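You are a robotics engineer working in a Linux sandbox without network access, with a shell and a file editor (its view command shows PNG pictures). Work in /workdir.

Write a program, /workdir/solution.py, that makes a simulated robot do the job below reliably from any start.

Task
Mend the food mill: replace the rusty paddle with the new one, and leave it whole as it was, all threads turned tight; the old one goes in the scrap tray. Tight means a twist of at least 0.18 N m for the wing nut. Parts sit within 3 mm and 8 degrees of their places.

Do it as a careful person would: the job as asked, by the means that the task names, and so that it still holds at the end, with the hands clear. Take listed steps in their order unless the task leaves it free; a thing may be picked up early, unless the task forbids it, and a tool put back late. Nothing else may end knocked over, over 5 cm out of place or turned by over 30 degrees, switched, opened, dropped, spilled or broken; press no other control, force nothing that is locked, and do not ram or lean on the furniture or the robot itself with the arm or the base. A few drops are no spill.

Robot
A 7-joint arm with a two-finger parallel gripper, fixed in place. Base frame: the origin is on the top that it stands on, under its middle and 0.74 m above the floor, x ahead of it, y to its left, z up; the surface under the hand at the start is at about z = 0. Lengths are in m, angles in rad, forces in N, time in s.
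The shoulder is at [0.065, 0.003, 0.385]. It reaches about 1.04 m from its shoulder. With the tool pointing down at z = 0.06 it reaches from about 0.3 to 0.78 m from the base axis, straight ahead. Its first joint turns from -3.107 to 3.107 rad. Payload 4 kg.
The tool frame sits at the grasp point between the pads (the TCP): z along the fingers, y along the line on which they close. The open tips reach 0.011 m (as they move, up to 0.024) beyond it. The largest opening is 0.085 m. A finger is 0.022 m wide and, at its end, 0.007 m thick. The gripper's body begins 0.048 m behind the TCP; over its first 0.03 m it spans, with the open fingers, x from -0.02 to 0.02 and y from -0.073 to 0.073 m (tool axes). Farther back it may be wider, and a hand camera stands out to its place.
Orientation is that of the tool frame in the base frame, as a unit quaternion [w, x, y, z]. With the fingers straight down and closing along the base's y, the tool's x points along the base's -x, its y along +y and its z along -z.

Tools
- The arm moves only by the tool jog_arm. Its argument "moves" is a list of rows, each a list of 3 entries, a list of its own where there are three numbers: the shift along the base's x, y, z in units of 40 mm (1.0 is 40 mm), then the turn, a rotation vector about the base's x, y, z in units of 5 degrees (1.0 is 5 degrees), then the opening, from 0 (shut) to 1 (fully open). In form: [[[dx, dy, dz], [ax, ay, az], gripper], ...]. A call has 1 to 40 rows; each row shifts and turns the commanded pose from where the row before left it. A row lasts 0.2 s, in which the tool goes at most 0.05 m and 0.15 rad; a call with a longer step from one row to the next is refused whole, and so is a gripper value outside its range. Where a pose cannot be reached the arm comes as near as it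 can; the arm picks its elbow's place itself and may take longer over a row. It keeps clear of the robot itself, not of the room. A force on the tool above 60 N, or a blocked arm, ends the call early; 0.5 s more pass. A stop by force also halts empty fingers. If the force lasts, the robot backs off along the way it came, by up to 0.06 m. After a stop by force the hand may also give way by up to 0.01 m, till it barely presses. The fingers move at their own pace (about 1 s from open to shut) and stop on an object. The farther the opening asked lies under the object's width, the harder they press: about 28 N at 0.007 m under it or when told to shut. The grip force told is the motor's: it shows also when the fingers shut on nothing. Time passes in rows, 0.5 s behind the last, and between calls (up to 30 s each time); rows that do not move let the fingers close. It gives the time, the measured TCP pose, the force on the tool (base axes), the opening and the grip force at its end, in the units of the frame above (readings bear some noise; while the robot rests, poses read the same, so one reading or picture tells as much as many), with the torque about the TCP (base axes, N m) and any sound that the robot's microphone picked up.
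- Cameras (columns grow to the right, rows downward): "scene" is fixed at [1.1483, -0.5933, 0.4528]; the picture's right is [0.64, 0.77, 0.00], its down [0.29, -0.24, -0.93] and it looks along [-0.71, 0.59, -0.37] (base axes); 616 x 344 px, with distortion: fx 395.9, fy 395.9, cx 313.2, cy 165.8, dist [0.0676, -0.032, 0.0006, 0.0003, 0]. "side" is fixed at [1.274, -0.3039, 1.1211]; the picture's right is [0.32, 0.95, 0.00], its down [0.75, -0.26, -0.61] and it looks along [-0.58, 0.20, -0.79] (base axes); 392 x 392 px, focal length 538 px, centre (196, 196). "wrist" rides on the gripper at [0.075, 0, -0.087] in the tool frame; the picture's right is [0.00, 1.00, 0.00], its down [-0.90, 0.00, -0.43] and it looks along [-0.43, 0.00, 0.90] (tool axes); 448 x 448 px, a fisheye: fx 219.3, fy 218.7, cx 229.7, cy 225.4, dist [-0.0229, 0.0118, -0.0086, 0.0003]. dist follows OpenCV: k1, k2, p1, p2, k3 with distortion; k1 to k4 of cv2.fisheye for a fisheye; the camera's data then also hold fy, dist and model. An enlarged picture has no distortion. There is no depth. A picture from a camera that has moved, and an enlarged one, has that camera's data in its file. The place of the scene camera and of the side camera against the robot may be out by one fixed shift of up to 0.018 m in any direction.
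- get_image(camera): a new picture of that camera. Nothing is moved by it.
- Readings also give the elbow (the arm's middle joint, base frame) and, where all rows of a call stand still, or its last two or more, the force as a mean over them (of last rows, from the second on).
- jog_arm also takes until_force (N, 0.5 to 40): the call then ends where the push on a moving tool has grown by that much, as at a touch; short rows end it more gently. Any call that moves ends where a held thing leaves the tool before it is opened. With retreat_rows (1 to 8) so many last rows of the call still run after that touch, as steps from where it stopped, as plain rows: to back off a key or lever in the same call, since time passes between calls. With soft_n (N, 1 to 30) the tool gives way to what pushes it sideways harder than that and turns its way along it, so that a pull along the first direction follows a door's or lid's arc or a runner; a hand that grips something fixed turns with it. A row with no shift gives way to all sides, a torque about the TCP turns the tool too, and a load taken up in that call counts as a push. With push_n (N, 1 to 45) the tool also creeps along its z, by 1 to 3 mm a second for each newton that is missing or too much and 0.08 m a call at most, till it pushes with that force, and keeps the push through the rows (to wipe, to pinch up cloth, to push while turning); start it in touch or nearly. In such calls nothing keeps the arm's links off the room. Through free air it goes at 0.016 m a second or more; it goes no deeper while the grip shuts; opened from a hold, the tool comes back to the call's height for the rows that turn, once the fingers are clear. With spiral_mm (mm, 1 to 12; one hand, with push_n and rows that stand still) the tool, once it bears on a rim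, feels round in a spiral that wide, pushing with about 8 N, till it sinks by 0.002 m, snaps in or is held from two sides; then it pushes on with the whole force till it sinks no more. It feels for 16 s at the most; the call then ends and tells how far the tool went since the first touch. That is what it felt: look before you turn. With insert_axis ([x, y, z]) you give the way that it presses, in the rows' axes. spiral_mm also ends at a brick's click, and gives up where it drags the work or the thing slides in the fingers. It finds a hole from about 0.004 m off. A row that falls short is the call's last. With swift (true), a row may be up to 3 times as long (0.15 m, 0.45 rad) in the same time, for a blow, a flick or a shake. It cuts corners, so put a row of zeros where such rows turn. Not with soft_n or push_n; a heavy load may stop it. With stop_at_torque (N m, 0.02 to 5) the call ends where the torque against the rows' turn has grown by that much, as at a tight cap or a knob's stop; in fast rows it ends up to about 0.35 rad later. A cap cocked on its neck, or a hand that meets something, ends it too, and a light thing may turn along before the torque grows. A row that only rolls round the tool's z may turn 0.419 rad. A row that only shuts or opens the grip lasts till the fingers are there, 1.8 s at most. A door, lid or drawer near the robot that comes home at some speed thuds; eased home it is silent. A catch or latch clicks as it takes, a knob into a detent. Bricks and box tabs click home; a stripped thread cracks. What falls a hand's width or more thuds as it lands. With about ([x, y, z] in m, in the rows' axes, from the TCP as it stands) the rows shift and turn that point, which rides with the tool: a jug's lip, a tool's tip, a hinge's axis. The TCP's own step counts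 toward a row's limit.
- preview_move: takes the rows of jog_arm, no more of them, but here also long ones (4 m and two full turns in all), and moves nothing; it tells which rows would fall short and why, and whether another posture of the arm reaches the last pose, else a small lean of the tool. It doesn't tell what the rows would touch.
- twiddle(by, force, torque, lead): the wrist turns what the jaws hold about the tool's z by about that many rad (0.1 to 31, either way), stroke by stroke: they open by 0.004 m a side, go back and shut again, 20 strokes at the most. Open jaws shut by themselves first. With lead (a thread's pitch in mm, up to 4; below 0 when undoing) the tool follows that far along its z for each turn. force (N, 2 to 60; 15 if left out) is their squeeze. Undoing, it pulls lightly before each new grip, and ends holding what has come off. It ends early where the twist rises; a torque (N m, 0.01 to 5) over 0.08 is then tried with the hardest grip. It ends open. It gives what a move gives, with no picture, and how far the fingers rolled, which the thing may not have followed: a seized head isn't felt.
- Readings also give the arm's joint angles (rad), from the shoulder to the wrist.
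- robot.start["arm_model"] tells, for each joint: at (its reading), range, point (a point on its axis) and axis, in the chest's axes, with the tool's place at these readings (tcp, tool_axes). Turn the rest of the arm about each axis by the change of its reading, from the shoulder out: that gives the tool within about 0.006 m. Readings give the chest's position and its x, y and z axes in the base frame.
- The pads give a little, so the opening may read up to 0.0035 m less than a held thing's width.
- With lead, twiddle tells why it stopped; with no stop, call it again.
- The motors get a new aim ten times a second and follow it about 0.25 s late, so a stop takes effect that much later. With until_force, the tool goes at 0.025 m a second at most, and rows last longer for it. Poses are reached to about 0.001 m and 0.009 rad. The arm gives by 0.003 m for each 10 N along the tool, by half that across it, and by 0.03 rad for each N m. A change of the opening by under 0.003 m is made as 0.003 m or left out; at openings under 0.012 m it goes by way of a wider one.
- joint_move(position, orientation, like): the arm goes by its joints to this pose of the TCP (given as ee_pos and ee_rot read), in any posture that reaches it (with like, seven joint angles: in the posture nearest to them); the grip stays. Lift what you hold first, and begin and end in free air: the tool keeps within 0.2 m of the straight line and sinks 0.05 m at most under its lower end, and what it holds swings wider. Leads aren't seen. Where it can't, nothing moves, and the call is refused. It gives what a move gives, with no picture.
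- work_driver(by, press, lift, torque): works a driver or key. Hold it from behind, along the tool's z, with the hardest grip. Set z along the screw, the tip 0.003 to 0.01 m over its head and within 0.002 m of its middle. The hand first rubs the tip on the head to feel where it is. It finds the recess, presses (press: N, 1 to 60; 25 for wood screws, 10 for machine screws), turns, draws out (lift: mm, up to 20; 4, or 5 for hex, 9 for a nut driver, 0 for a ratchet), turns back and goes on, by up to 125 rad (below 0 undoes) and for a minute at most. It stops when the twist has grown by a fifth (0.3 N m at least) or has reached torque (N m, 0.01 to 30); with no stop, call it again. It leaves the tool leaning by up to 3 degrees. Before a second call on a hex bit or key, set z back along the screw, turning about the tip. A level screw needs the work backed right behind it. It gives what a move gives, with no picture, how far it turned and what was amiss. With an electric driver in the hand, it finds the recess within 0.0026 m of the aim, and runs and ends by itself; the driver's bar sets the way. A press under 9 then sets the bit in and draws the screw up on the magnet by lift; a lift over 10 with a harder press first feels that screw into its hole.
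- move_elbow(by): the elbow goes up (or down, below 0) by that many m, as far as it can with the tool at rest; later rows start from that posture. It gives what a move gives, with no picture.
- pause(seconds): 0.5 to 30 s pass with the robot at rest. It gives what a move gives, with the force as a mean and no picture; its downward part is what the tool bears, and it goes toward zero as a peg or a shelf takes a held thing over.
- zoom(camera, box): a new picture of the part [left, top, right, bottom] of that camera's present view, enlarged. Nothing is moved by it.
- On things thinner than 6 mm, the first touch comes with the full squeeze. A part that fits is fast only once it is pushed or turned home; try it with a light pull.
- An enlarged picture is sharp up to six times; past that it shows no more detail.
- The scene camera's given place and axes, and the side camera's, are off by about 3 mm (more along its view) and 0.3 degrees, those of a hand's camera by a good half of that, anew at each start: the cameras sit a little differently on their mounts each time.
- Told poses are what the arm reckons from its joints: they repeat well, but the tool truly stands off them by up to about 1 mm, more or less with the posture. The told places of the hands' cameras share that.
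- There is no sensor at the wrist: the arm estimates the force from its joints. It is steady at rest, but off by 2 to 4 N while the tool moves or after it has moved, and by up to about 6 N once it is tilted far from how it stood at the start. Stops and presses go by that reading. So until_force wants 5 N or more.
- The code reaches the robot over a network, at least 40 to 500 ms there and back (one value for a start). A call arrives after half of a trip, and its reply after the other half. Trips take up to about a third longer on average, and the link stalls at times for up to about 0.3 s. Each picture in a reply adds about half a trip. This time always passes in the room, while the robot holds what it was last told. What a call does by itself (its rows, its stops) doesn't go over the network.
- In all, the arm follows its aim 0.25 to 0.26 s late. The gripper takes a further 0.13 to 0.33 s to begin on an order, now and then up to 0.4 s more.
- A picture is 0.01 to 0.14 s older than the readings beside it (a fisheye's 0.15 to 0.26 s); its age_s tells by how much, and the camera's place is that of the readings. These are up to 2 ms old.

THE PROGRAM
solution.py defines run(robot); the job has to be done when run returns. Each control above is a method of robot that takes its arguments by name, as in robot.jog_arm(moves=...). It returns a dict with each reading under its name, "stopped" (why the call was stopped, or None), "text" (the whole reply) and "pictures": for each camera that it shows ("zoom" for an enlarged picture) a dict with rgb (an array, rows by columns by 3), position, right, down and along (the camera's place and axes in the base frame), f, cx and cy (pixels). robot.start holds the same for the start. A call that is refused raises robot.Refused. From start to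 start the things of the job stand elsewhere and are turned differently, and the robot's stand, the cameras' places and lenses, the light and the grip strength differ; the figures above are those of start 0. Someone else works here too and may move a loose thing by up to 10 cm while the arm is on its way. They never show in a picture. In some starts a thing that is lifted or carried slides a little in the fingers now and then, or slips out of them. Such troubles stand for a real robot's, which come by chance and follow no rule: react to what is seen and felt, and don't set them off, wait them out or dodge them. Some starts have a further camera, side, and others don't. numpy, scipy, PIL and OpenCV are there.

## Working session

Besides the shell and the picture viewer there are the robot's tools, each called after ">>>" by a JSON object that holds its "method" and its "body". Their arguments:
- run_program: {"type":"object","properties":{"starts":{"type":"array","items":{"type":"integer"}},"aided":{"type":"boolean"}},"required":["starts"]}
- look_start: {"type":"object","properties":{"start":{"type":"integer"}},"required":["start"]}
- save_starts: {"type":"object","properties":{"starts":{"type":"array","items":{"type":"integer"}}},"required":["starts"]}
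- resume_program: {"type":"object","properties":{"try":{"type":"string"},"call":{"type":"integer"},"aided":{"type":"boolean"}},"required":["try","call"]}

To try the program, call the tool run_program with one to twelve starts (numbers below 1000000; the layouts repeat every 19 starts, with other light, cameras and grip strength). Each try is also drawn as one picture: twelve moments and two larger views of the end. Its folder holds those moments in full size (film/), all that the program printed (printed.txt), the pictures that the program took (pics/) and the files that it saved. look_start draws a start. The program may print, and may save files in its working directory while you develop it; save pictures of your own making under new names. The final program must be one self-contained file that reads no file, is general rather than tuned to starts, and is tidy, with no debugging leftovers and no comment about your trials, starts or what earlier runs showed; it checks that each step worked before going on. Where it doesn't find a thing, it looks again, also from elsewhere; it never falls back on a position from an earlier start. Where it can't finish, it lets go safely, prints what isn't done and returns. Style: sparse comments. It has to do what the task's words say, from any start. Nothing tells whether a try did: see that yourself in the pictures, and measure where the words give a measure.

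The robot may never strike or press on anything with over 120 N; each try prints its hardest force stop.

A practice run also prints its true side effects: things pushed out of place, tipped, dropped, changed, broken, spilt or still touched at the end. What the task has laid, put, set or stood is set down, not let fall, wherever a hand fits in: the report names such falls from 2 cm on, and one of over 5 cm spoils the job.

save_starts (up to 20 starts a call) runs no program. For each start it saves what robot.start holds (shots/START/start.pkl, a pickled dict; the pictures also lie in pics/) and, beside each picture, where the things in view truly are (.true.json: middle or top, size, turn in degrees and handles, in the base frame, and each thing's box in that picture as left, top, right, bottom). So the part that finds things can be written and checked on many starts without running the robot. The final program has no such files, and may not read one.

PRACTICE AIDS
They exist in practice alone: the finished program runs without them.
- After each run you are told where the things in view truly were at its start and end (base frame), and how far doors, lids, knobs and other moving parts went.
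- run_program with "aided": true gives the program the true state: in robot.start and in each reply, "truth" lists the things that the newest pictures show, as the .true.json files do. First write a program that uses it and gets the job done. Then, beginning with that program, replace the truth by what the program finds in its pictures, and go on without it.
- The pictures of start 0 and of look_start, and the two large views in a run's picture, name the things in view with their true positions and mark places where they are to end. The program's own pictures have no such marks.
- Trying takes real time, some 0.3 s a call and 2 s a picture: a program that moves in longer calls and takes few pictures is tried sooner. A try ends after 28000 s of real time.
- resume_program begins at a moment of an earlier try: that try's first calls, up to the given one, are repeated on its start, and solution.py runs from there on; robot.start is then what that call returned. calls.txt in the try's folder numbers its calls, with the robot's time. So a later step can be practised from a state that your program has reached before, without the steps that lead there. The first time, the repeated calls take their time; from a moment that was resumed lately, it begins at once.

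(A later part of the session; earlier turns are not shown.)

```bash
cd /workdir; for s in 1 2 4 6 7; do echo "== $s"; grep -n -B4 -A14 "Lost it slipped" runs/017_start$s/log.txt | grep -v "TRAY\|settled\|^--" | cut -c1-150; done | head -150
```

```text
== 1
387-[ 807  959.1]   match NUT 0.54 (445.3,99.9,0.3 y167.2 t0.1) pic 277
388-[ 808  961.4]   grip 0 gap 16.0 F [-0.7  1.9  0.9] T 0.03 j [ 0.3   0.91  0.07  2.02 -0.28  0.21 -0.21]
389-[ 808  961.4] > lift 
390-[ 809  964.0]     jog_arm {} n 10 [445.3 100.4  61. ] F [-0.5  1.3 -0.1] T -0.03 gap 0.0 | stopped in row 10: the held thing left the tool; the co
391:[ 809  964.0] ! lift Lost it slipped out of the fingers
392-[ 815  967.5]   match NUT 0.03 (440.0,105.0,0.3 y168.6 t0.1) pic 280
393-[ 815  967.5] > hunt second wing nut
394-[ 821  973.0]   match NUT 0.16 (428.7,119.9,0.3 y93.8 t0.1) pic 283
398-[ 846  995.9]   match NUT 0.12 (418.6,119.2,-0.0 y-168.5 t0.0) pic 295
399-[ 852 1004.9]   match NUT 0.01 (-33.0,-197.4,-0.0 y-151.0 t0.0) pic 298
400-[ 858 1015.6]   match NUT 0.14 (710.8,-426.9,0.0 y-126.1 t0.0) pic 301
401-[ 865 1029.3]   match NUT 0.01 (-68.7,-143.9,-0.0 y-164.0 t0.0) pic 304
405-[ 890 1057.6]   match NUT 0.15 (417.8,119.6,0.0 y-130.8 t0.0) pic 316
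== 2
111-[ 275  298.3]   match NUT 0.81 (501.9,5.4,154.0 y-141.6 t0.3) pic 99
112-[ 275  298.3]   hold [ 0.23  0.08 23.21] axis [ 0.  -0.2] yaw -127.5 gap 16.0
113-[ 275  298.3] > set_down first wing nut
114-[ 276  301.1]     jog_arm {} n 15 [660.  144.2 162.5] F [-2.1 -0.9  2.3] T 0.09 gap 0.0 | stopped in row 10: the held thing left the tool; the com
115:[ 276  301.1] ! set_down Lost it slipped out of the fingers
116-[ 282  304.2]   match NUT 0.00 (498.1,0.9,115.1 y61.3 t0.3) pic 102
117-[ 282  304.2] > hunt first wing nut
118-[ 288  309.0]   match NUT 0.18 (503.1,5.7,115.1 y-0.0 t1.2) pic 105
122-[ 313  331.2]   match NUT 0.93 (658.9,164.5,0.0 y-22.6 t0.0) pic 117
123-[ 319  334.3]   match NUT 0.94 (658.9,164.4,0.1 y-22.6 t0.0) pic 120
124-[ 319  334.3] > take first wing nut
125-[ 325  339.2]   match NUT 0.83 (658.7,164.5,0.3 y-22.6 t0.1) pic 123
127-[ 327  342.8]     jog_arm {'until_force': 9} n 6 [658.3 164.8  25.4] F [ 1.  -1.5  2.2] T 0.08 gap 46.0 |  | 
129-[ 333  345.9]   match NUT 0.77 (658.9,164.8,0.6 y-22.6 t0.1) pic 126
299-[ 691  733.1]   match BRIDGE 0.71 (346.7,300.6,35.9 y-120.2 t0.2) pic 255
300-[ 691  733.1]   hold [ 0.76 -0.4  25.62] axis [-0.3 -0. ] yaw -179.9 gap 28.0
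301-[ 691  733.1] > fit bridge
302-[ 692  734.7]     jog_arm {} n 20 [346.8 300.6 163.9] F [-0.5  0.   1.5] T -0.06 gap 0.0 | stopped in row 4: the held thing left the tool; the com
303:[ 692  734.7] ! fit Lost it slipped out of the fingers
304-[ 698  738.0]   match BRIDGE 0.87 (350.4,300.3,0.5 y-114.8 t0.1) pic 258
305-[ 698  738.0] > take bridge
306-[ 704  741.8]   match BRIDGE 0.84 (349.8,300.7,0.4 y-114.9 t0.2) pic 261
308-[ 706  745.3]     jog_arm {'until_force': 9} n 6 [349.5 300.4  26.3] F [0.4 1.2 3.7] T 0.02 gap 57.6 |  | 
310-[ 712  748.5]   match BRIDGE 0.81 (349.8,300.5,0.2 y-114.9 t0.2) pic 264
311-[ 713  750.5]   grip 0 gap 28.0 F [-0.6 -0.4  2.8] T 0.0 j [ 0.48  1.   -0.46  1.94  1.01  0.46 -0.56]
312-[ 713  750.5] > lift 
313-[ 719  755.0]   match BRIDGE 0.74 (349.3,301.1,35.7 y-114.9 t0.1) pic 267
314-[ 719  755.0]   hold [ 0.8  -0.4  26.64] axis [-0.2 -0.2] yaw -179.8 gap 28.0
315-[ 719  755.0] > fit bridge
316-[ 720  760.0] > seat 
317-[ 725  761.9]   match BRIDGE 0.73 (571.1,-63.3,142.5 y135.3 t0.3) pic 270
== 4
192-[ 441  488.3]   match NUT 0.86 (469.0,27.0,153.9 y-138.2 t0.1) pic 148
193-[ 441  488.3]   hold [-1.31 -0.28 23.23] axis [-0.1  0. ] yaw -128.0 gap 15.8
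194-[ 441  488.3] > set_down second wing nut
195-[ 442  492.4]     jog_arm {} n 23 [ 437.2 -217.5  163.9] F [1.5 0.5 1.4] T -0.15 gap 0.0 | stopped in row 17: the held thing left the tool; the co
196:[ 442  492.4] ! set_down Lost it slipped out of the fingers
197-[ 448  495.3]   match NUT 0.00 (463.2,24.0,114.7 y65.1 t0.3) pic 151
198-[ 448  495.3] > hunt second wing nut
199-[ 454  499.9]   match NUT 0.19 (468.0,28.3,114.7 y-1.4 t1.5) pic 154
203-[ 479  521.5]   match NUT 0.19 (342.2,-85.2,0.0 y164.6 t0.0) pic 166
204-[ 485  525.6]   match NUT 0.14 (409.9,-211.9,-0.0 y65.9 t0.0) pic 169
205-[ 491  532.9]   match NUT 0.10 (-18.6,-325.8,0.0 y135.0 t0.0) pic 172
206-[ 497  540.8]   match NUT 0.07 (388.4,-549.1,0.0 y25.6 t0.0) pic 175
207-[ 499  551.8] ! hunt Failed the hand fell short of its goal
208-[ 499  551.8] ! bring Failed the hand fell short of its goal
209-[ 499  551.8] > withdraw 
210-[ 500  553.0] ! withdraw Failed the hand fell short of its goal
== 6
192-[ 412  601.4]   match NUT 0.81 (712.2,-273.3,154.6 y-135.7 t0.4) pic 135
193-[ 412  601.4]   hold [ 0.42  0.12 22.74] axis [0.  0.3] yaw -157.2 gap 16.3
194-[ 412  601.4] > set_down second wing nut
195-[ 413  604.9]     jog_arm {} n 16 [505.4   1.4 163.5] F [ 0.6 -0.1  0.3] T -0.17 gap 0.0 | stopped in row 10: the held thing left the tool; the co
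196:[ 413  604.9] ! set_down Lost it slipped out of the fingers
197-[ 419  609.3]   match NUT 0.00 (707.3,-278.6,115.0 y37.6 t0.1) pic 138
198-[ 419  609.3] > hunt second wing nut
199-[ 425  615.9]   match NUT 0.20 (713.0,-273.4,115.0 y87.6 t2.1) pic 141
203-[ 450  645.3]   match NUT 0.11 (879.8,-304.4,-0.0 y128.6 t0.0) pic 153
204-[ 456  653.4]   match NUT 0.14 (827.7,-400.9,0.0 y59.6 t0.0) pic 156
205-[ 462  660.8]   match NUT 0.15 (818.9,-416.0,0.0 y59.2 t0.0) pic 159
206-[ 464  668.0]   match NUT 0.87 (552.1,-26.6,0.1 y-23.5 t0.0) pic 160
207-[ 465  668.0]   match NUT 0.89 (552.0,-26.6,0.2 y-23.5 t0.0) pic 161
208-[ 465  668.0] > take second wing nut
209-[ 471  674.8]   match NUT 0.82 (551.6,-26.7,0.5 y-23.5 t0.1) pic 164
321-[ 689  942.2]   match NUT 0.70 (405.5,-177.7,36.8 y120.3 t0.3) pic 252
322-[ 689  942.2]   hold [ 1.1   0.07 25.54] axis [-0.2  0.6] yaw -179.9 gap 16.8
323-[ 689  942.2] > screw first wing nut
324-[ 690  945.0]     jog_arm {} n 32 [ 429.4 -175.6  164.2] F [ 2.2 -0.2  0.3] T -0.08 gap 0.0 | stopped in row 8: the held thing left the tool; the 
325:[ 690  945.0] ! screw Lost it slipped out of the fingers
326-[ 696  949.3]   match NUT 0.13 (407.2,-172.0,0.9 y119.5 t0.2) pic 255
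327-[ 696  949.3] > hunt first wing nut
328-[ 702  955.0]   match NUT 0.92 (417.5,-175.2,0.9 y130.8 t0.1) pic 258
329-[ 708  959.7]   match NUT 0.91 (417.5,-175.3,1.0 y130.8 t0.1) pic 261
330-[ 708  959.7] > take first wing nut
331-[ 714  966.1]   match NUT 0.87 (417.2,-175.1,1.0 y130.7 t0.0) pic 264
333-[ 716  970.3]     jog_arm {'until_force': 9} n 6 [ 417.2 -175.2   26.9] F [1.3 0.1 1.6] T 0.03 gap 46.0 |  | 
335-[ 722  974.7]   match NUT 0.83 (417.5,-175.1,0.9 y130.8 t0.1) pic 267
336-[ 723  977.3]   grip 0 gap 16.8 F [1.2 0.3 1.8] T 0.02 j [-0.44  0.91  0.02  2.02 -0.09  0.21 -0.32]
337-[ 723  977.3] > lift 
338-[ 729  983.2]   match NUT 0.66 (417.1,-175.2,36.3 y130.8 t0.2) pic 270
339-[ 729  983.2]   hold [ 0.51  0.08 26.28] axis [-0.1  0.1] yaw 179.9 gap 16.8
== 7
212-[ 460  644.6]   match BRIDGE 0.69 (573.7,-205.1,130.2 y135.3 t0.1) pic 158
213-[ 460  644.6]   hold [-0.77 -0.74 29.57] axis [0.2 0.3] yaw -180.0 gap 28.0
214-[ 460  644.6] > set_down bridge
215-[ 461  648.1]     jog_arm {} n 21 [537.3  49.8 168. ] F [-0.3 -0.2 -0.7] T 0.03 gap 0.0 | stopped in row 10: the held thing left the tool; the com
216:[ 461  648.1] ! set_down Lost it slipped out of the fingers
217-[ 467  652.6]   match BRIDGE 0.27 (571.0,-209.2,98.0 y134.0 t7.0) pic 161
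218-[ 467  652.6] > hunt bridge
219-[ 473  658.9]   match BRIDGE 0.24 (572.7,-205.0,97.9 y135.2 t6.6) pic 164
223-[ 494  683.1]   match BRIDGE 0.59 (551.5,34.2,0.1 y173.3 t0.1) pic 174
224-[ 500  688.0]   match BRIDGE 0.56 (551.5,34.1,0.2 y173.3 t0.2) pic 177
225-[ 500  688.0] > take bridge
226-[ 506  694.5]   match BRIDGE 0.49 (551.5,34.2,0.1 y173.2 t0.1) pic 180
227-[ 506  694.5] > hunt bridge
228-[ 512  701.4]   match BRIDGE 0.61 (551.1,33.3,0.3 y173.8 t0.3) pic 183
229-[ 518  706.3]   match BRIDGE 0.58 (551.1,33.2,0.3 y173.8 t0.4) pic 186
230-[ 524  713.3]   match BRIDGE 0.54 (551.0,33.6,0.6 y173.5 t0.7) pic 189
434-[ 995 1337.0]   match NUT 0.72 (316.7,71.6,0.0 y166.8 t0.1) pic 373
435-[ 996 1339.6]   grip 0 gap 16.8 F [-0.5  0.5 -0.9] T 0.07 j [ 0.18  0.92 -0.11  2.44 -0.4  -0.23 -0.09]
436-[ 996 1339.6] > lift 
437-[ 997 1341.7]     jog_arm {} n 10 [317.3  71.9  55.7] F [-1.   0.3 -0.3] T 0.04 gap 0.0 | stopped in row 7: the held thing left the tool; the comm
438:[ 997 1341.7] ! lift Lost it slipped out of the fingers
439-[1003 1346.2]   match NUT 0.81 (317.2,71.9,0.0 y166.7 t0.1) pic 376
440-[1003 1346.2] > take second wing nut
441-[1009 1351.2]   match NUT 0.81 (317.2,71.7,0.1 y166.7 t0.1) pic 379
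443-[1011 1355.7]     jog_arm {'until_force': 9} n 6 [316.8  72.2  25.4] F [0.4 0.9 0.2] T -0.03 gap 46.1 |  | 
445-[1017 1360.3]   match NUT 0.69 (317.2,71.8,0.1 y166.7 t0.1) pic 382
446-[1018 1363.0]   grip 0 gap 16.8 F [0.1 0.8 0. ] T -0.04 j [ 0.18  0.92 -0.11  2.44 -0.39 -0.23 -0.1 ]
447-[1018 1363.0] > lift 
448-[1024 1368.8]   match NUT 0.61 (317.6,71.3,35.5 y166.6 t0.2) pic 385
449-[1024 1368.8]   hold [ 0.15 -0.37 25.64] axis [-0.1  0.2] yaw -179.8 gap 16.8
450-[1024 1368.8] > screw second wing nut
451-[1025 1375.0] > seat 
452-[1030 1378.0]   match NUT 0.81 (642.6,-274.6,129.9 y-65.0 t0.5) pic 388
```

```bash
cd /workdir && ls && wc -l src/*.py && cat src/1_geom.py
```

```text
build.sh
dev
pics
runs
shots
solution.py
src
start0
tmp
  155 src/1_geom.py
  223 src/2_see.py
  188 src/3_arm.py
  614 src/4_job.py
 1180 total
"""Replace the rusty paddle of the food mill.

The wrist camera finds every part by fitting a model of its edges. The mill is taken apart onto
free spots of the table and put together again in the order of its leaflet.
"""
import cv2
import numpy as np
from scipy.optimize import least_squares
from scipy.spatial.transform import Rotation

MM = 1e-3
DEG = np.pi / 180
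X, Y, Z = np.eye(3)
NIL = np.zeros(3)


class Failed(Exception):
    pass


class Lost(Failed):
    pass


# Geometry

def wrap(a, period=2 * np.pi):
    return (a + period / 2) % period - period / 2


def heading(a):
    return np.array([np.cos(a), np.sin(a), 0.0])


def turn(v):
    return Rotation.from_rotvec(v).as_matrix()


def rotvec(R):
    return Rotation.from_matrix(R).as_rotvec()


def flat(v):
    return np.linalg.norm(np.asarray(v)[..., :2], axis=-1)


def steps(half, step):
    n = int(round(half / step))
    return np.arange(-n, n + 1) * step


def lattice(half, step, a=X, b=Y):
    s = steps(half, step)
    return (s[:, None, None] * a + s[None, :, None] * b).reshape(-1, 3)


class Pose:
    def __init__(self, p, R=np.eye(3)):
        self.p, self.R = np.array(p, float), np.array(R, float)

    def __matmul__(self, other):
        if isinstance(other, Pose):
            return Pose(self.p + self.R @ other.p, self.R @ other.R)
        return np.asarray(other) @ self.R.T + self.p

    def __add__(self, shift):
        return Pose(self.p + shift, self.R)

    def inv(self):
        return Pose(-self.R.T @ self.p, self.R.T)

    def turned(self, v, about=None):
        R, about = turn(v), self.p if about is None else about
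        return Pose(about + R @ (self.p - about), R @ self.R)

    @property
    def yaw(self):
        return np.arctan2(self.R[1, 0], self.R[0, 0])

    @property
    def tilt(self):
        return np.arccos(min(1.0, abs(self.R[2, 2])))


def upright(p, yaw):
    return Pose(p, turn(yaw * Z))


def level(pose):
    return upright(pose.p, pose.yaw)


def near(a, b, distance, angle):
    return np.linalg.norm(a.p - b.p) < distance and np.linalg.norm(rotvec(a.R @ b.R.T)) < angle


def hand(p, yaw, lean=0.0):
    """Fingers down, the camera on the side of yaw, the tips leaning that way."""
    return Pose(p, turn(yaw * Z) @ np.diag([1.0, -1.0, -1.0]) @ turn(lean * Y))


# Edge models, in mm, with the origin under each part's axis

class Edges:
    def __init__(self, lines):
        pts, tan = [], []
        for a, b, n in lines:
            a, b = np.array(a, float), np.array(b, float)
            pts += [a + (b - a) * (k + 0.5) / n for k in range(n)]
            tan += [(b - a) / np.linalg.norm(b - a)] * n
        self.pts, self.tan = np.array(pts) * MM, np.array(tan)
        self.radius = flat(self.pts).max()


def ring(x, z, r, n, spare=0.0):
    """A level circle, less the arcs within spare of the x axis."""
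    out = []
    for a in (np.arange(n) + 0.5) * 2 * np.pi / n:
        p, t = np.array([x, 0, z]) + r * heading(a), heading(a + np.pi / 2)
        if abs(p[1]) >= spare:
            out.append((p - t, p + t, 1))
    return out


def sides(x0, x1, half, z, n):
    return [((x0, y, z), (x1, y, z), n) for y in (-half, half)]


def across(xs, half, z, n):
    return [((x, -half, z), (x, half, z), n) for x in xs]


def oblong(x0, x1, half, z, nx, ny):
    return sides(x0, x1, half, z, nx) + across((x0, x1), half, z, ny)


def blade():
    v = [51 * heading(k * 30 * DEG) + (3.5 + 1.85 * k) * Z for k in range(11)]
    return [(a, b, 6) for a, b in zip(v, v[1:])] + [(a, a * [0.45, 0.45, 1], 9) for a in (v[0], v[-1])]


RIM = ring(0, 98, 86, 56, spare=16) + ring(0, 98, 80, 56, spare=16)
SQUARE = oblong(-3.7, 3.7, 3.7, 84, 4, 4)
MILL = Edges(RIM + sides(20, 82, 14, 108, 12) + sides(-82, -20, 14, 108, 12)
             + across((-112, 112), 14, 108, 6)
             + [e for x in (-98, 98) for e in ring(x, 119, 7.5, 14) + ring(x, 119, 3.3, 8)])
BRIDGE = Edges(oblong(-112, 112, 14, 10, 32, 10) + ring(0, 10, 8.6, 20)
               + ring(98, 10, 3.7, 14) + ring(-98, 10, 3.7, 14))
CRANK = Edges(sides(-11, 42, 11.9, 11, 18) + across((-11.8,), 11, 11, 12)
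              + oblong(-5.6, 5.6, 5.6, 11, 8, 8) + ring(57, 48, 8, 20))
NUT = Edges(ring(0, 11, 7.5, 32, spare=2.6) + ring(0, 11, 3.3, 20)
            + oblong(12, 17, 2, 20, 4, 3) + oblong(-17, -12, 2, 20, 4, 3))
PADDLE = Edges(blade() + SQUARE)
SHAFT = Edges(SQUARE + oblong(-5.2, 5.2, 5.2, 81, 4, 4))
TRAY = Edges(sides(-66, 66, 78.5, 22, 20) + across((-78.5, 78.5), 66, 22, 20))
```

```bash
cd /workdir && cat src/2_see.py src/3_arm.py
```

```text
# Vision

class View:
    """A wrist picture with the pose of its camera and of the tool."""

    def __init__(self, pic, mount, error, gap):
        self.pic, self.gap = pic, gap
        self.rgb = np.asarray(pic['rgb'], np.float32)
        self.smooth = cv2.GaussianBlur(self.rgb, (0, 0), 0.8)
        self.told = camera_pose(pic)
        self.tool = self.told @ mount.inv()
        self.correct(error)

    def correct(self, error):
        self.pose = self.told @ Pose(error[:3], turn(error[3:]))

    def project(self, P):
        return project(self.pic, self.pose, P)

    def scale(self, p):
        """Pixels per metre at a point."""
        uv = self.project(p + MM * np.array([NIL, X, Y]))
        return np.sqrt(abs(np.linalg.det(uv[1:] - uv[0]))) / MM

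    def sees(self, P):
        """Which points are in the picture and not behind the gripper."""
        h, w = self.rgb.shape[:2]
        uv = self.project(P)
        seen = ((uv > 3) & (uv < [w - 4, h - 4])).all(-1)
        if self.pic.get('model') == 'fisheye':
            seen &= flat(uv - [self.pic['cx'], self.pic['cy']]) < 0.5 * w
        to_tool = self.tool.inv()
        eye = to_tool @ self.pose.p
        ray = to_tool @ P - eye
        tip = fingertip(self.gap) + MM
        for x in (11.5 * MM, 0.0, -11.5 * MM):
            t = (x - eye[0]) / np.minimum(ray[..., 0], -1e-9)
            y, z = abs(eye[1] + t * ray[..., 1]), eye[2] + t * ray[..., 2]
            out = y - self.gap / 2
            finger = (z < tip) & (out > -0.7 * MM) & (out < 9 * MM + 0.7 * (tip - z))
            inner = np.where(z > -0.055, np.minimum(self.gap / 2, 0.01 + 0.75 * (z + 0.055)), -1)
            seen &= ~((t < 1) & (finger | ((z < -10 * MM) & (y > inner) & (y < 0.09))))
        return seen

    def sample(self, image, uv):
        h, w = image.shape[:2]
        i = np.rint(uv).astype(int)
        return image[i[..., 1].clip(0, h - 1), i[..., 0].clip(0, w - 1)]

    def outline(self, model, pose):
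        """Pixels and normals of the model's edges, and which of them show."""
        P = pose @ model.pts
        uv = self.project(P)
        t = self.project(P + 0.2 * MM * model.tan @ pose.R.T) - uv
        t /= flat(t)[:, None] + 1e-12
        return uv, t[:, ::-1] * [1, -1], self.sees(P)

    def grain(self, sigma):
        """Edge directions as complex numbers of doubled angle, near 1 in size on a clear edge."""
        image = cv2.GaussianBlur(self.rgb, (0, 0), sigma)
        g = (cv2.Sobel(image, cv2.CV_32F, 1, 0) + 1j * cv2.Sobel(image, cv2.CV_32F, 0, 1)) / 8
        return (g * g).sum(2) / ((abs(g) ** 2).sum(2) + (7 / sigma) ** 2)

    def search(self, model, poses, shifts, step):
        """The best of the poses at each shift, as (score, pose), the best first."""
        grain = self.grain(np.clip(0.45 * step * self.scale(poses[0].p), 0.8, 12))
        best, which = np.full(len(shifts), -1.0), np.zeros(len(shifts), int)
        thin = slice(None, None, 2 if len(model.pts) > 100 else 1)
        for k, pose in enumerate(poses):
            _, n, seen = (a[thin] for a in self.outline(model, pose))
            want = np.conj(n[seen] @ [1, 1j]) ** 2
            for i in range(0, len(shifts), 2000):
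                P = shifts[i:i + 2000, None] + (pose @ model.pts[thin][seen])
                score = (self.sample(grain, self.project(P)) * want).real.sum(1)
                score /= max(seen.sum(), 0.5 * len(seen))
                better = np.flatnonzero(score > best[i:i + 2000])
                best[i + better], which[i + better] = score[better], k
        return [(best[i], poses[which[i]] + shifts[i]) for i in np.argsort(-best)[:400]]

    def snap(self, model, pose, reach):
        """For each model point the nearest clear edge along its normal, with a weight."""
        uv, normal, seen = self.outline(model, pose)
        s = np.arange(-reach - 1.5, reach + 1.6, 0.5)
        along = normal[:, ::-1] * [1, -1]
        profile = 0
        for side in (-1.5, 0, 1.5):
            at = ((uv + side * along)[:, None] + s[:, None] * normal[:, None]).astype(np.float32)
            profile += cv2.remap(self.smooth, at[..., 0], at[..., 1], cv2.INTER_LINEAR,
                                 borderMode=cv2.BORDER_REPLICATE) / 3
        g, s = np.linalg.norm(profile[:, 4:] - profile[:, :-4], axis=2) / 2, s[2:-2]
        peak = (g[:, 1:-1] >= g[:, :-2]) & (g[:, 1:-1] > g[:, 2:])
        worth = peak * np.sqrt(g[:, 1:-1]) * np.exp(-(s[1:-1] / reach) ** 2)
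        k, i = worth.argmax(1) + 1, np.arange(len(uv))
        a, b, c = g[i, k - 1], g[i, k], g[i, k + 1]
        shift = (s[k] + 0.25 * (a - c) / np.minimum(a - 2 * b + c, -1e-6)).clip(-reach, reach)
        weight = seen * (worth.max(1) > 0) * b ** 2 / (b ** 2 + 16)
        return uv + shift[:, None] * normal, normal, weight

    def misfit(self, model, pose, snapped):
        uv, normal, weight = snapped
        return ((self.project(pose @ model.pts) - uv) * normal).sum(1).clip(-99, 99) * weight

    def fit(self, model, pose, play, axes=np.eye(3), slack=1.5 * MM):
        """Refines a pose; play is how far it may be off along and about the axes, in mm and deg."""
        unit = np.array(play) * np.repeat([MM, DEG], 3)

        def at(x):
            return pose.turned(axes @ (x * unit)[3:]) + axes @ (x * unit)[:3]

        x = np.zeros(6)
        for reach in np.geomspace(max(3.0, slack * self.scale(pose.p)), 2.0, 4):
            snapped = self.snap(model, at(x), reach)
            soft = 0.35 * reach

            def cost(x):
                r = self.misfit(model, at(x), snapped)
                return np.r_[np.sign(r) * soft * np.sqrt(np.log1p((r / soft) ** 2)), x]

            x = least_squares(cost, x, method='lm', max_nfev=60).x
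        return self.score(model, at(x)), at(x)

    def score(self, model, pose):
        """The share of the model's edges that the picture bears out."""
        uv, normal, seen = self.outline(model, pose)
        near = max(1.0, 0.15 * MM * self.scale(pose.p))
        snapped = self.snap(model, pose, 3 * near)
        close = np.exp(-0.5 * (flat(snapped[0] - uv) / near) ** 2)
        grain = self.sample(self.grain(1.0), snapped[0]) * np.conj(normal @ [1, 1j]) ** 2
        return (seen * close * grain.real.clip(0, 1)).sum() / max(seen.sum(), 0.4 * len(seen))

    def match(self, model, poses, shifts, step, play, axes=np.eye(3), tries=3):
        """Searches, refines the best few places and gives the best as (score, pose)."""
        found = distinct(self.search(model, poses, shifts, step), 2.5 * step, tries)
        return max((self.fit(model, pose, play, axes, 1.2 * step) for _, pose in found),
                   key=lambda f: f[0])

    def chroma(self, P):
        """The colour at points in space, with the brightness taken out."""
        rgb = self.sample(self.smooth, self.project(P))
        return (rgb - rgb.mean(-1, keepdims=True)) / (rgb.mean(-1, keepdims=True) + 10)


def camera_pose(pic):
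    axes = np.array([pic['right'], pic['down'], pic['along']], float).T
    return Pose(pic['position'], Rotation.from_matrix(axes).as_matrix())


def project(pic, camera, P):
    q = (np.asarray(P) - camera.p) @ camera.R
    x, y, z = q[..., 0], q[..., 1], q[..., 2]
    if pic.get('model') == 'fisheye':
        k, r = pic['dist'], np.hypot(x, y) + 1e-12
        t = np.arctan2(r, z)
        s = np.minimum(t, 1.2) ** 2
        g = t * (1 + s * (k[0] + s * (k[1] + s * (k[2] + s * k[3])))) / r
    else:
        g = 1 / np.maximum(z, 1e-3)
    return np.stack([pic['f'] * g * x + pic['cx'], pic.get('fy', pic['f']) * g * y + pic['cy']], -1)


def fingertip(gap):
    """How far the tips reach beyond the TCP at an opening."""
    return np.interp(gap, [0.0, 0.03, 0.05, 0.07, 0.085], [0.024, 0.0235, 0.0212, 0.0165, 0.011])


def distinct(found, apart, n):
    kept = []
    for score, pose in found:
        if len(kept) < n and all(np.linalg.norm(pose.p - k.p) > apart for _, k in kept):
            kept.append((score, pose))
    return kept


def redness(chroma):
    return chroma @ [1, -2, 1]


def yellowness(chroma):
    return np.minimum(chroma[..., 0], chroma[..., 1]) - chroma[..., 2]


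def mill_guesses(view):
    """Places where a round rim has a long red bar across it."""
    spots = view.pose.p * [1, 1, 0] + lattice(0.6, 5 * MM)
    spots = spots[view.sees(spots + 0.1 * Z)]
    spots = spots[(redness(view.chroma(spots[:, None] + 0.108 * Z + lattice(0.03, 0.015))) > 0.2).any(1)]
    if not len(spots):
        return []
    below = view.pose.p * [1, 1, 0]
    rims = view.search(Edges(ring(0, 98, 86, 48)), [Pose(below)], spots - below, 5 * MM)
    bar = np.array([[x, y, 108] for x in np.r_[-84:-20:8, 28:92:8] for y in (-7, 7, -26, 26)]) * MM
    found = []
    for score, rim in distinct(rims, 8 * MM, 40):
        for yaw in np.arange(0, 180, 3) * DEG:
            pose = upright(rim.p, yaw)
            red = redness(view.chroma(pose @ bar)).clip(0, 0.3).reshape(-1, 2, 2).mean((0, 2)) / 0.3
            found.append((score + red[0] - red[1], pose))
    return [f for f in distinct(sorted(found, key=lambda f: -f[0]), 0.05, 2) if f[0] > 0.8]


def calibrate(views, poses):
    """The camera's error on its mount and the mill's pose, from views all round the mill."""
    unit = np.array([2 * MM] * 3 + [0.2 * DEG] * 3 + [0.02, 0.02, 0.1])
    middle = upright(np.mean([p.p for p in poses], 0) * [1, 1, 0], poses[0].yaw)

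    def apply(x):
        for view in views:
            view.correct((x * unit)[:6])
        return middle.turned(x[8] * unit[8] * Z) + np.r_[(x * unit)[6:8], 0]

    x = np.zeros(9)
    for reach in (2.0, 2.5, 2.0):
        snapped = [view.snap(MILL, pose, reach) for view, pose in zip(views, poses)]

        def cost(x):
            mill = apply(x)
            return np.concatenate([v.misfit(MILL, mill, s) for v, s in zip(views, snapped)] + [x])

        x = least_squares(cost, x, loss='soft_l1', f_scale=0.7).x
        poses = [apply(x)] * len(views)
    return (x * unit)[:6], poses[0]


# Motion

OPEN = 0.085
WRIST = 0.31
REACH = (0.265, 0.714)
HIGH = 0.42


class Arm:
    def __init__(self, robot):
        self.robot = robot
        start = robot.start
        self.shoulder = (np.array(start['chest position'])
                         + np.array(start['arm_model']['point'][0]) * [1, 1, 0])
        self.opening = min(OPEN, start['finger_gap'])
        self.read(start)
        self.aim = self.pose
        self.lens = start['pictures']['wrist']
        self.mount = self.pose.inv() @ camera_pose(self.lens)
        self.error = np.zeros(6)
        self.rested = False

    def read(self, reply):
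        w, x, y, z = reply['ee_rot']
        self.pose = Pose(reply['ee_pos'], Rotation.from_quat([x, y, z, w]).as_matrix())
        self.force, self.twist = np.array(reply['wrist_force']), reply['torque'][2]
        self.gap, self.elbow = reply['finger_gap'], np.array(reply['elbow'])
        self.joints, self.stopped = reply['joint angles'], reply['stopped']
        self.rested = False

    def bearing(self, p):
        return np.arctan2(p[1] - self.shoulder[1], p[0] - self.shoulder[0])

    def roll(self, pose):
        """About the last joint's angle: zero with the camera facing away from the base."""
        return wrap(pose.yaw - self.bearing(pose.p))

    def stretch(self, pose):
        return np.linalg.norm(pose.p - WRIST * pose.R[:, 2] - self.shoulder)

    def reaches(self, pose):
        return REACH[0] < self.stretch(pose) < REACH[1]

    def leaned(self, pose, about=None):
        """The pose, leaned as little as brings it within reach."""
        axis = heading(self.bearing(pose.p) - np.pi / 2)
        for lean in sorted(steps(40, 1), key=abs):
            if self.reaches(pose.turned(lean * DEG * axis, about)):
                return pose.turned(lean * DEG * axis, about)
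        return pose

    def run(self, rows, **options):
        """Rows are (pose, opening). True unless the motion was stopped."""
        for i in range(0, len(rows), 40):
            moves = []
            for pose, opening in rows[i:i + 40]:
                moves.append([((pose.p - self.aim.p) / 0.04).tolist(),
                              (rotvec(pose.R @ self.aim.R.T) / (5 * DEG)).tolist(),
                              float(opening / OPEN)])
                self.aim, self.opening = pose, opening
            self.read(self.robot.jog_arm(moves=moves, **options))
            if self.stopped or 'push_n' in options:
                self.aim = self.pose
            if self.stopped:
                if 'left the tool' in self.stopped:
                    raise Lost('it slipped out of the fingers')
                return False
        return True

    def path(self, a, b, step=0.04, spin=0.14):
        """Poses from a to b, on an arc about the base, never through the wrist's stop."""
        def unpack(pose):
            tilt = rotvec(hand(NIL, pose.yaw).R.T @ pose.R)
            return np.r_[self.bearing(pose.p), flat(pose.p - self.shoulder), pose.p[2],
                         self.roll(pose), tilt]

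        u, v = unpack(a), unpack(b)
        if abs(wrap(v[3] - u[3])) < 10 * DEG:
            v[3] = u[3] + wrap(v[3] - u[3])
        d = v - u
        length = np.linalg.norm([d[0] * max(u[1], v[1]), d[1], d[2]])
        angle = np.hypot(d[0] + d[3], np.linalg.norm(d[4:]))
        n = max(1, int(np.ceil(max(length / step, angle / spin))))
        poses = []
        for k in range(1, n + 1):
            w = u + d * k / n
            p = self.shoulder * [1, 1, 0] + w[1] * heading(w[0]) + w[2] * Z
            poses.append(hand(p, w[0] + w[3]) @ Pose(NIL, turn(w[4:])))
        return poses

    def move(self, *goals, opening=None, step=0.04, rest=False):
        opening = self.opening if opening is None else opening
        poses = [self.aim]
        for goal in goals:
            poses += poses[-1:] * (len(poses) > 1) + self.path(poses[-1], goal, step)
        if not self.run([(pose, opening) for pose in poses[1:] + poses[-1:] * 2 * rest]):
            raise Failed('the hand met something: ' + self.stopped)
        self.rested = rest
        miss = self.pose.p - self.aim.p
        if np.linalg.norm(miss) > 8 * MM:
            self.aim = self.pose
            raise Failed('the hand fell short of its goal')

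    def settle(self, goal, within=0.5 * MM):
        """Goes to a pose and corrects what the joints' friction leaves over."""
        self.move(goal, step=0.02, rest=True)
        for _ in range(5):
            shift, spin = goal.p - self.pose.p, rotvec(goal.R @ self.pose.R.T)
            if flat(shift) < within and abs(shift[2]) < 1.4 * within and abs(spin[2]) < within / 0.08:
                break
            self.run([(self.aim.turned(0.7 * spin) + 0.7 * shift, self.opening)])
        self.aim = Pose((self.aim.p + goal.p) / 2, self.aim.R)

    def grip(self, opening):
        self.run([(self.aim, opening)] * 2)

    def lower(self, depth, force=6.0, step=2 * MM):
        """Down until something bears; True if it did."""
        n = int(np.ceil(depth / step))
        rows = [(self.aim + -depth * k / n * Z, self.opening) for k in range(1, n + 1)]
        return not self.run(rows, until_force=force)

    def spin_rows(self, start, angle, opening, step=0.39, about=None):
        n = max(1, int(np.ceil(abs(angle) / step)))
        return [(start.turned(angle * k / n * Z, about), opening) for k in range(1, n + 1)]

    def raise_elbow(self):
        """Turning the wrist lets the elbow drift aside and down; this brings it back."""
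        side = heading(self.bearing(self.pose.p) + np.pi / 2)
        if abs((self.elbow - self.shoulder) @ side) > 0.16:
            try:
                self.read(self.robot.move_elbow(by=0.3))
            except self.robot.Refused:
                return
            self.aim = self.pose

    def overlook(self, bearing, radius=0.5):
        return hand(self.shoulder * [1, 1, 0] + radius * heading(bearing) + HIGH * Z, bearing)

    def unfold(self):
        """Rises and takes the posture with the elbow up and the wrist in the middle of its range."""
        self.move(self.aim + max(HIGH - self.aim.p[2], MM) * Z, opening=OPEN)
        bearing = self.bearing(self.pose.p)
        for swing, radius in ((0, 0.46), (0.3, 0.52), (-0.3, 0.52), (0, 0.6)):
            if self.joints[1] > 0:
                break
            goal = self.overlook(bearing + swing, radius)
            x, y, z, w = Rotation.from_matrix(goal.R).as_quat()
            try:
                self.read(self.robot.joint_move(position=goal.p.tolist(), orientation=[w, x, y, z],
                                                like=[bearing + swing, 0.5, 0, 1.3, 0, 1.3, 0]))
            except self.robot.Refused:
                continue
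            self.aim = self.pose
        self.run(self.spin_rows(self.aim, -self.joints[6], OPEN))
        self.raise_elbow()

    def picture(self, points, margin):
        size = self.lens['rgb'].shape[1]
        if points is not None:
            around = np.asarray(points)[:, None] + margin * np.array([X, -X, Y, -Y])
            uv = project(self.lens, self.pose @ self.mount, around.reshape(-1, 3))
            half = max(np.ptp(uv, axis=0).max() / 2, size / 12)
            if half < 0.27 * size:
                middle = ((uv.min(0) + uv.max(0)) / 2).clip(half + 20, size - half - 20)
                box = np.rint(np.r_[middle - half, middle + half]).astype(int).tolist()
                return self.robot.zoom(camera='wrist', box=box)['pictures']['zoom']
        return self.robot.get_image(camera='wrist')['pictures']['wrist']

    def look(self, points=None, margin=0.0):
        """A wrist picture taken at rest, enlarged to just hold the points if there are any."""
        for _ in range(3):
            if not self.rested:
                self.run([(self.aim, self.opening)])
            view = View(self.picture(points, margin), self.mount, self.error, self.gap)
            self.rested = near(view.tool, self.pose, 0.4 * MM, 0.25 * DEG)
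            self.pose = view.tool
            if self.rested:
                break
        return view

    def viewpoint(self, p, yaw, height):
        """The hand's pose with the camera at a height straight over a point."""
        pose = hand(NIL, yaw)
        eye = p + height * Z
        return self.leaned(pose + (eye - pose @ self.mount.p), eye)
```

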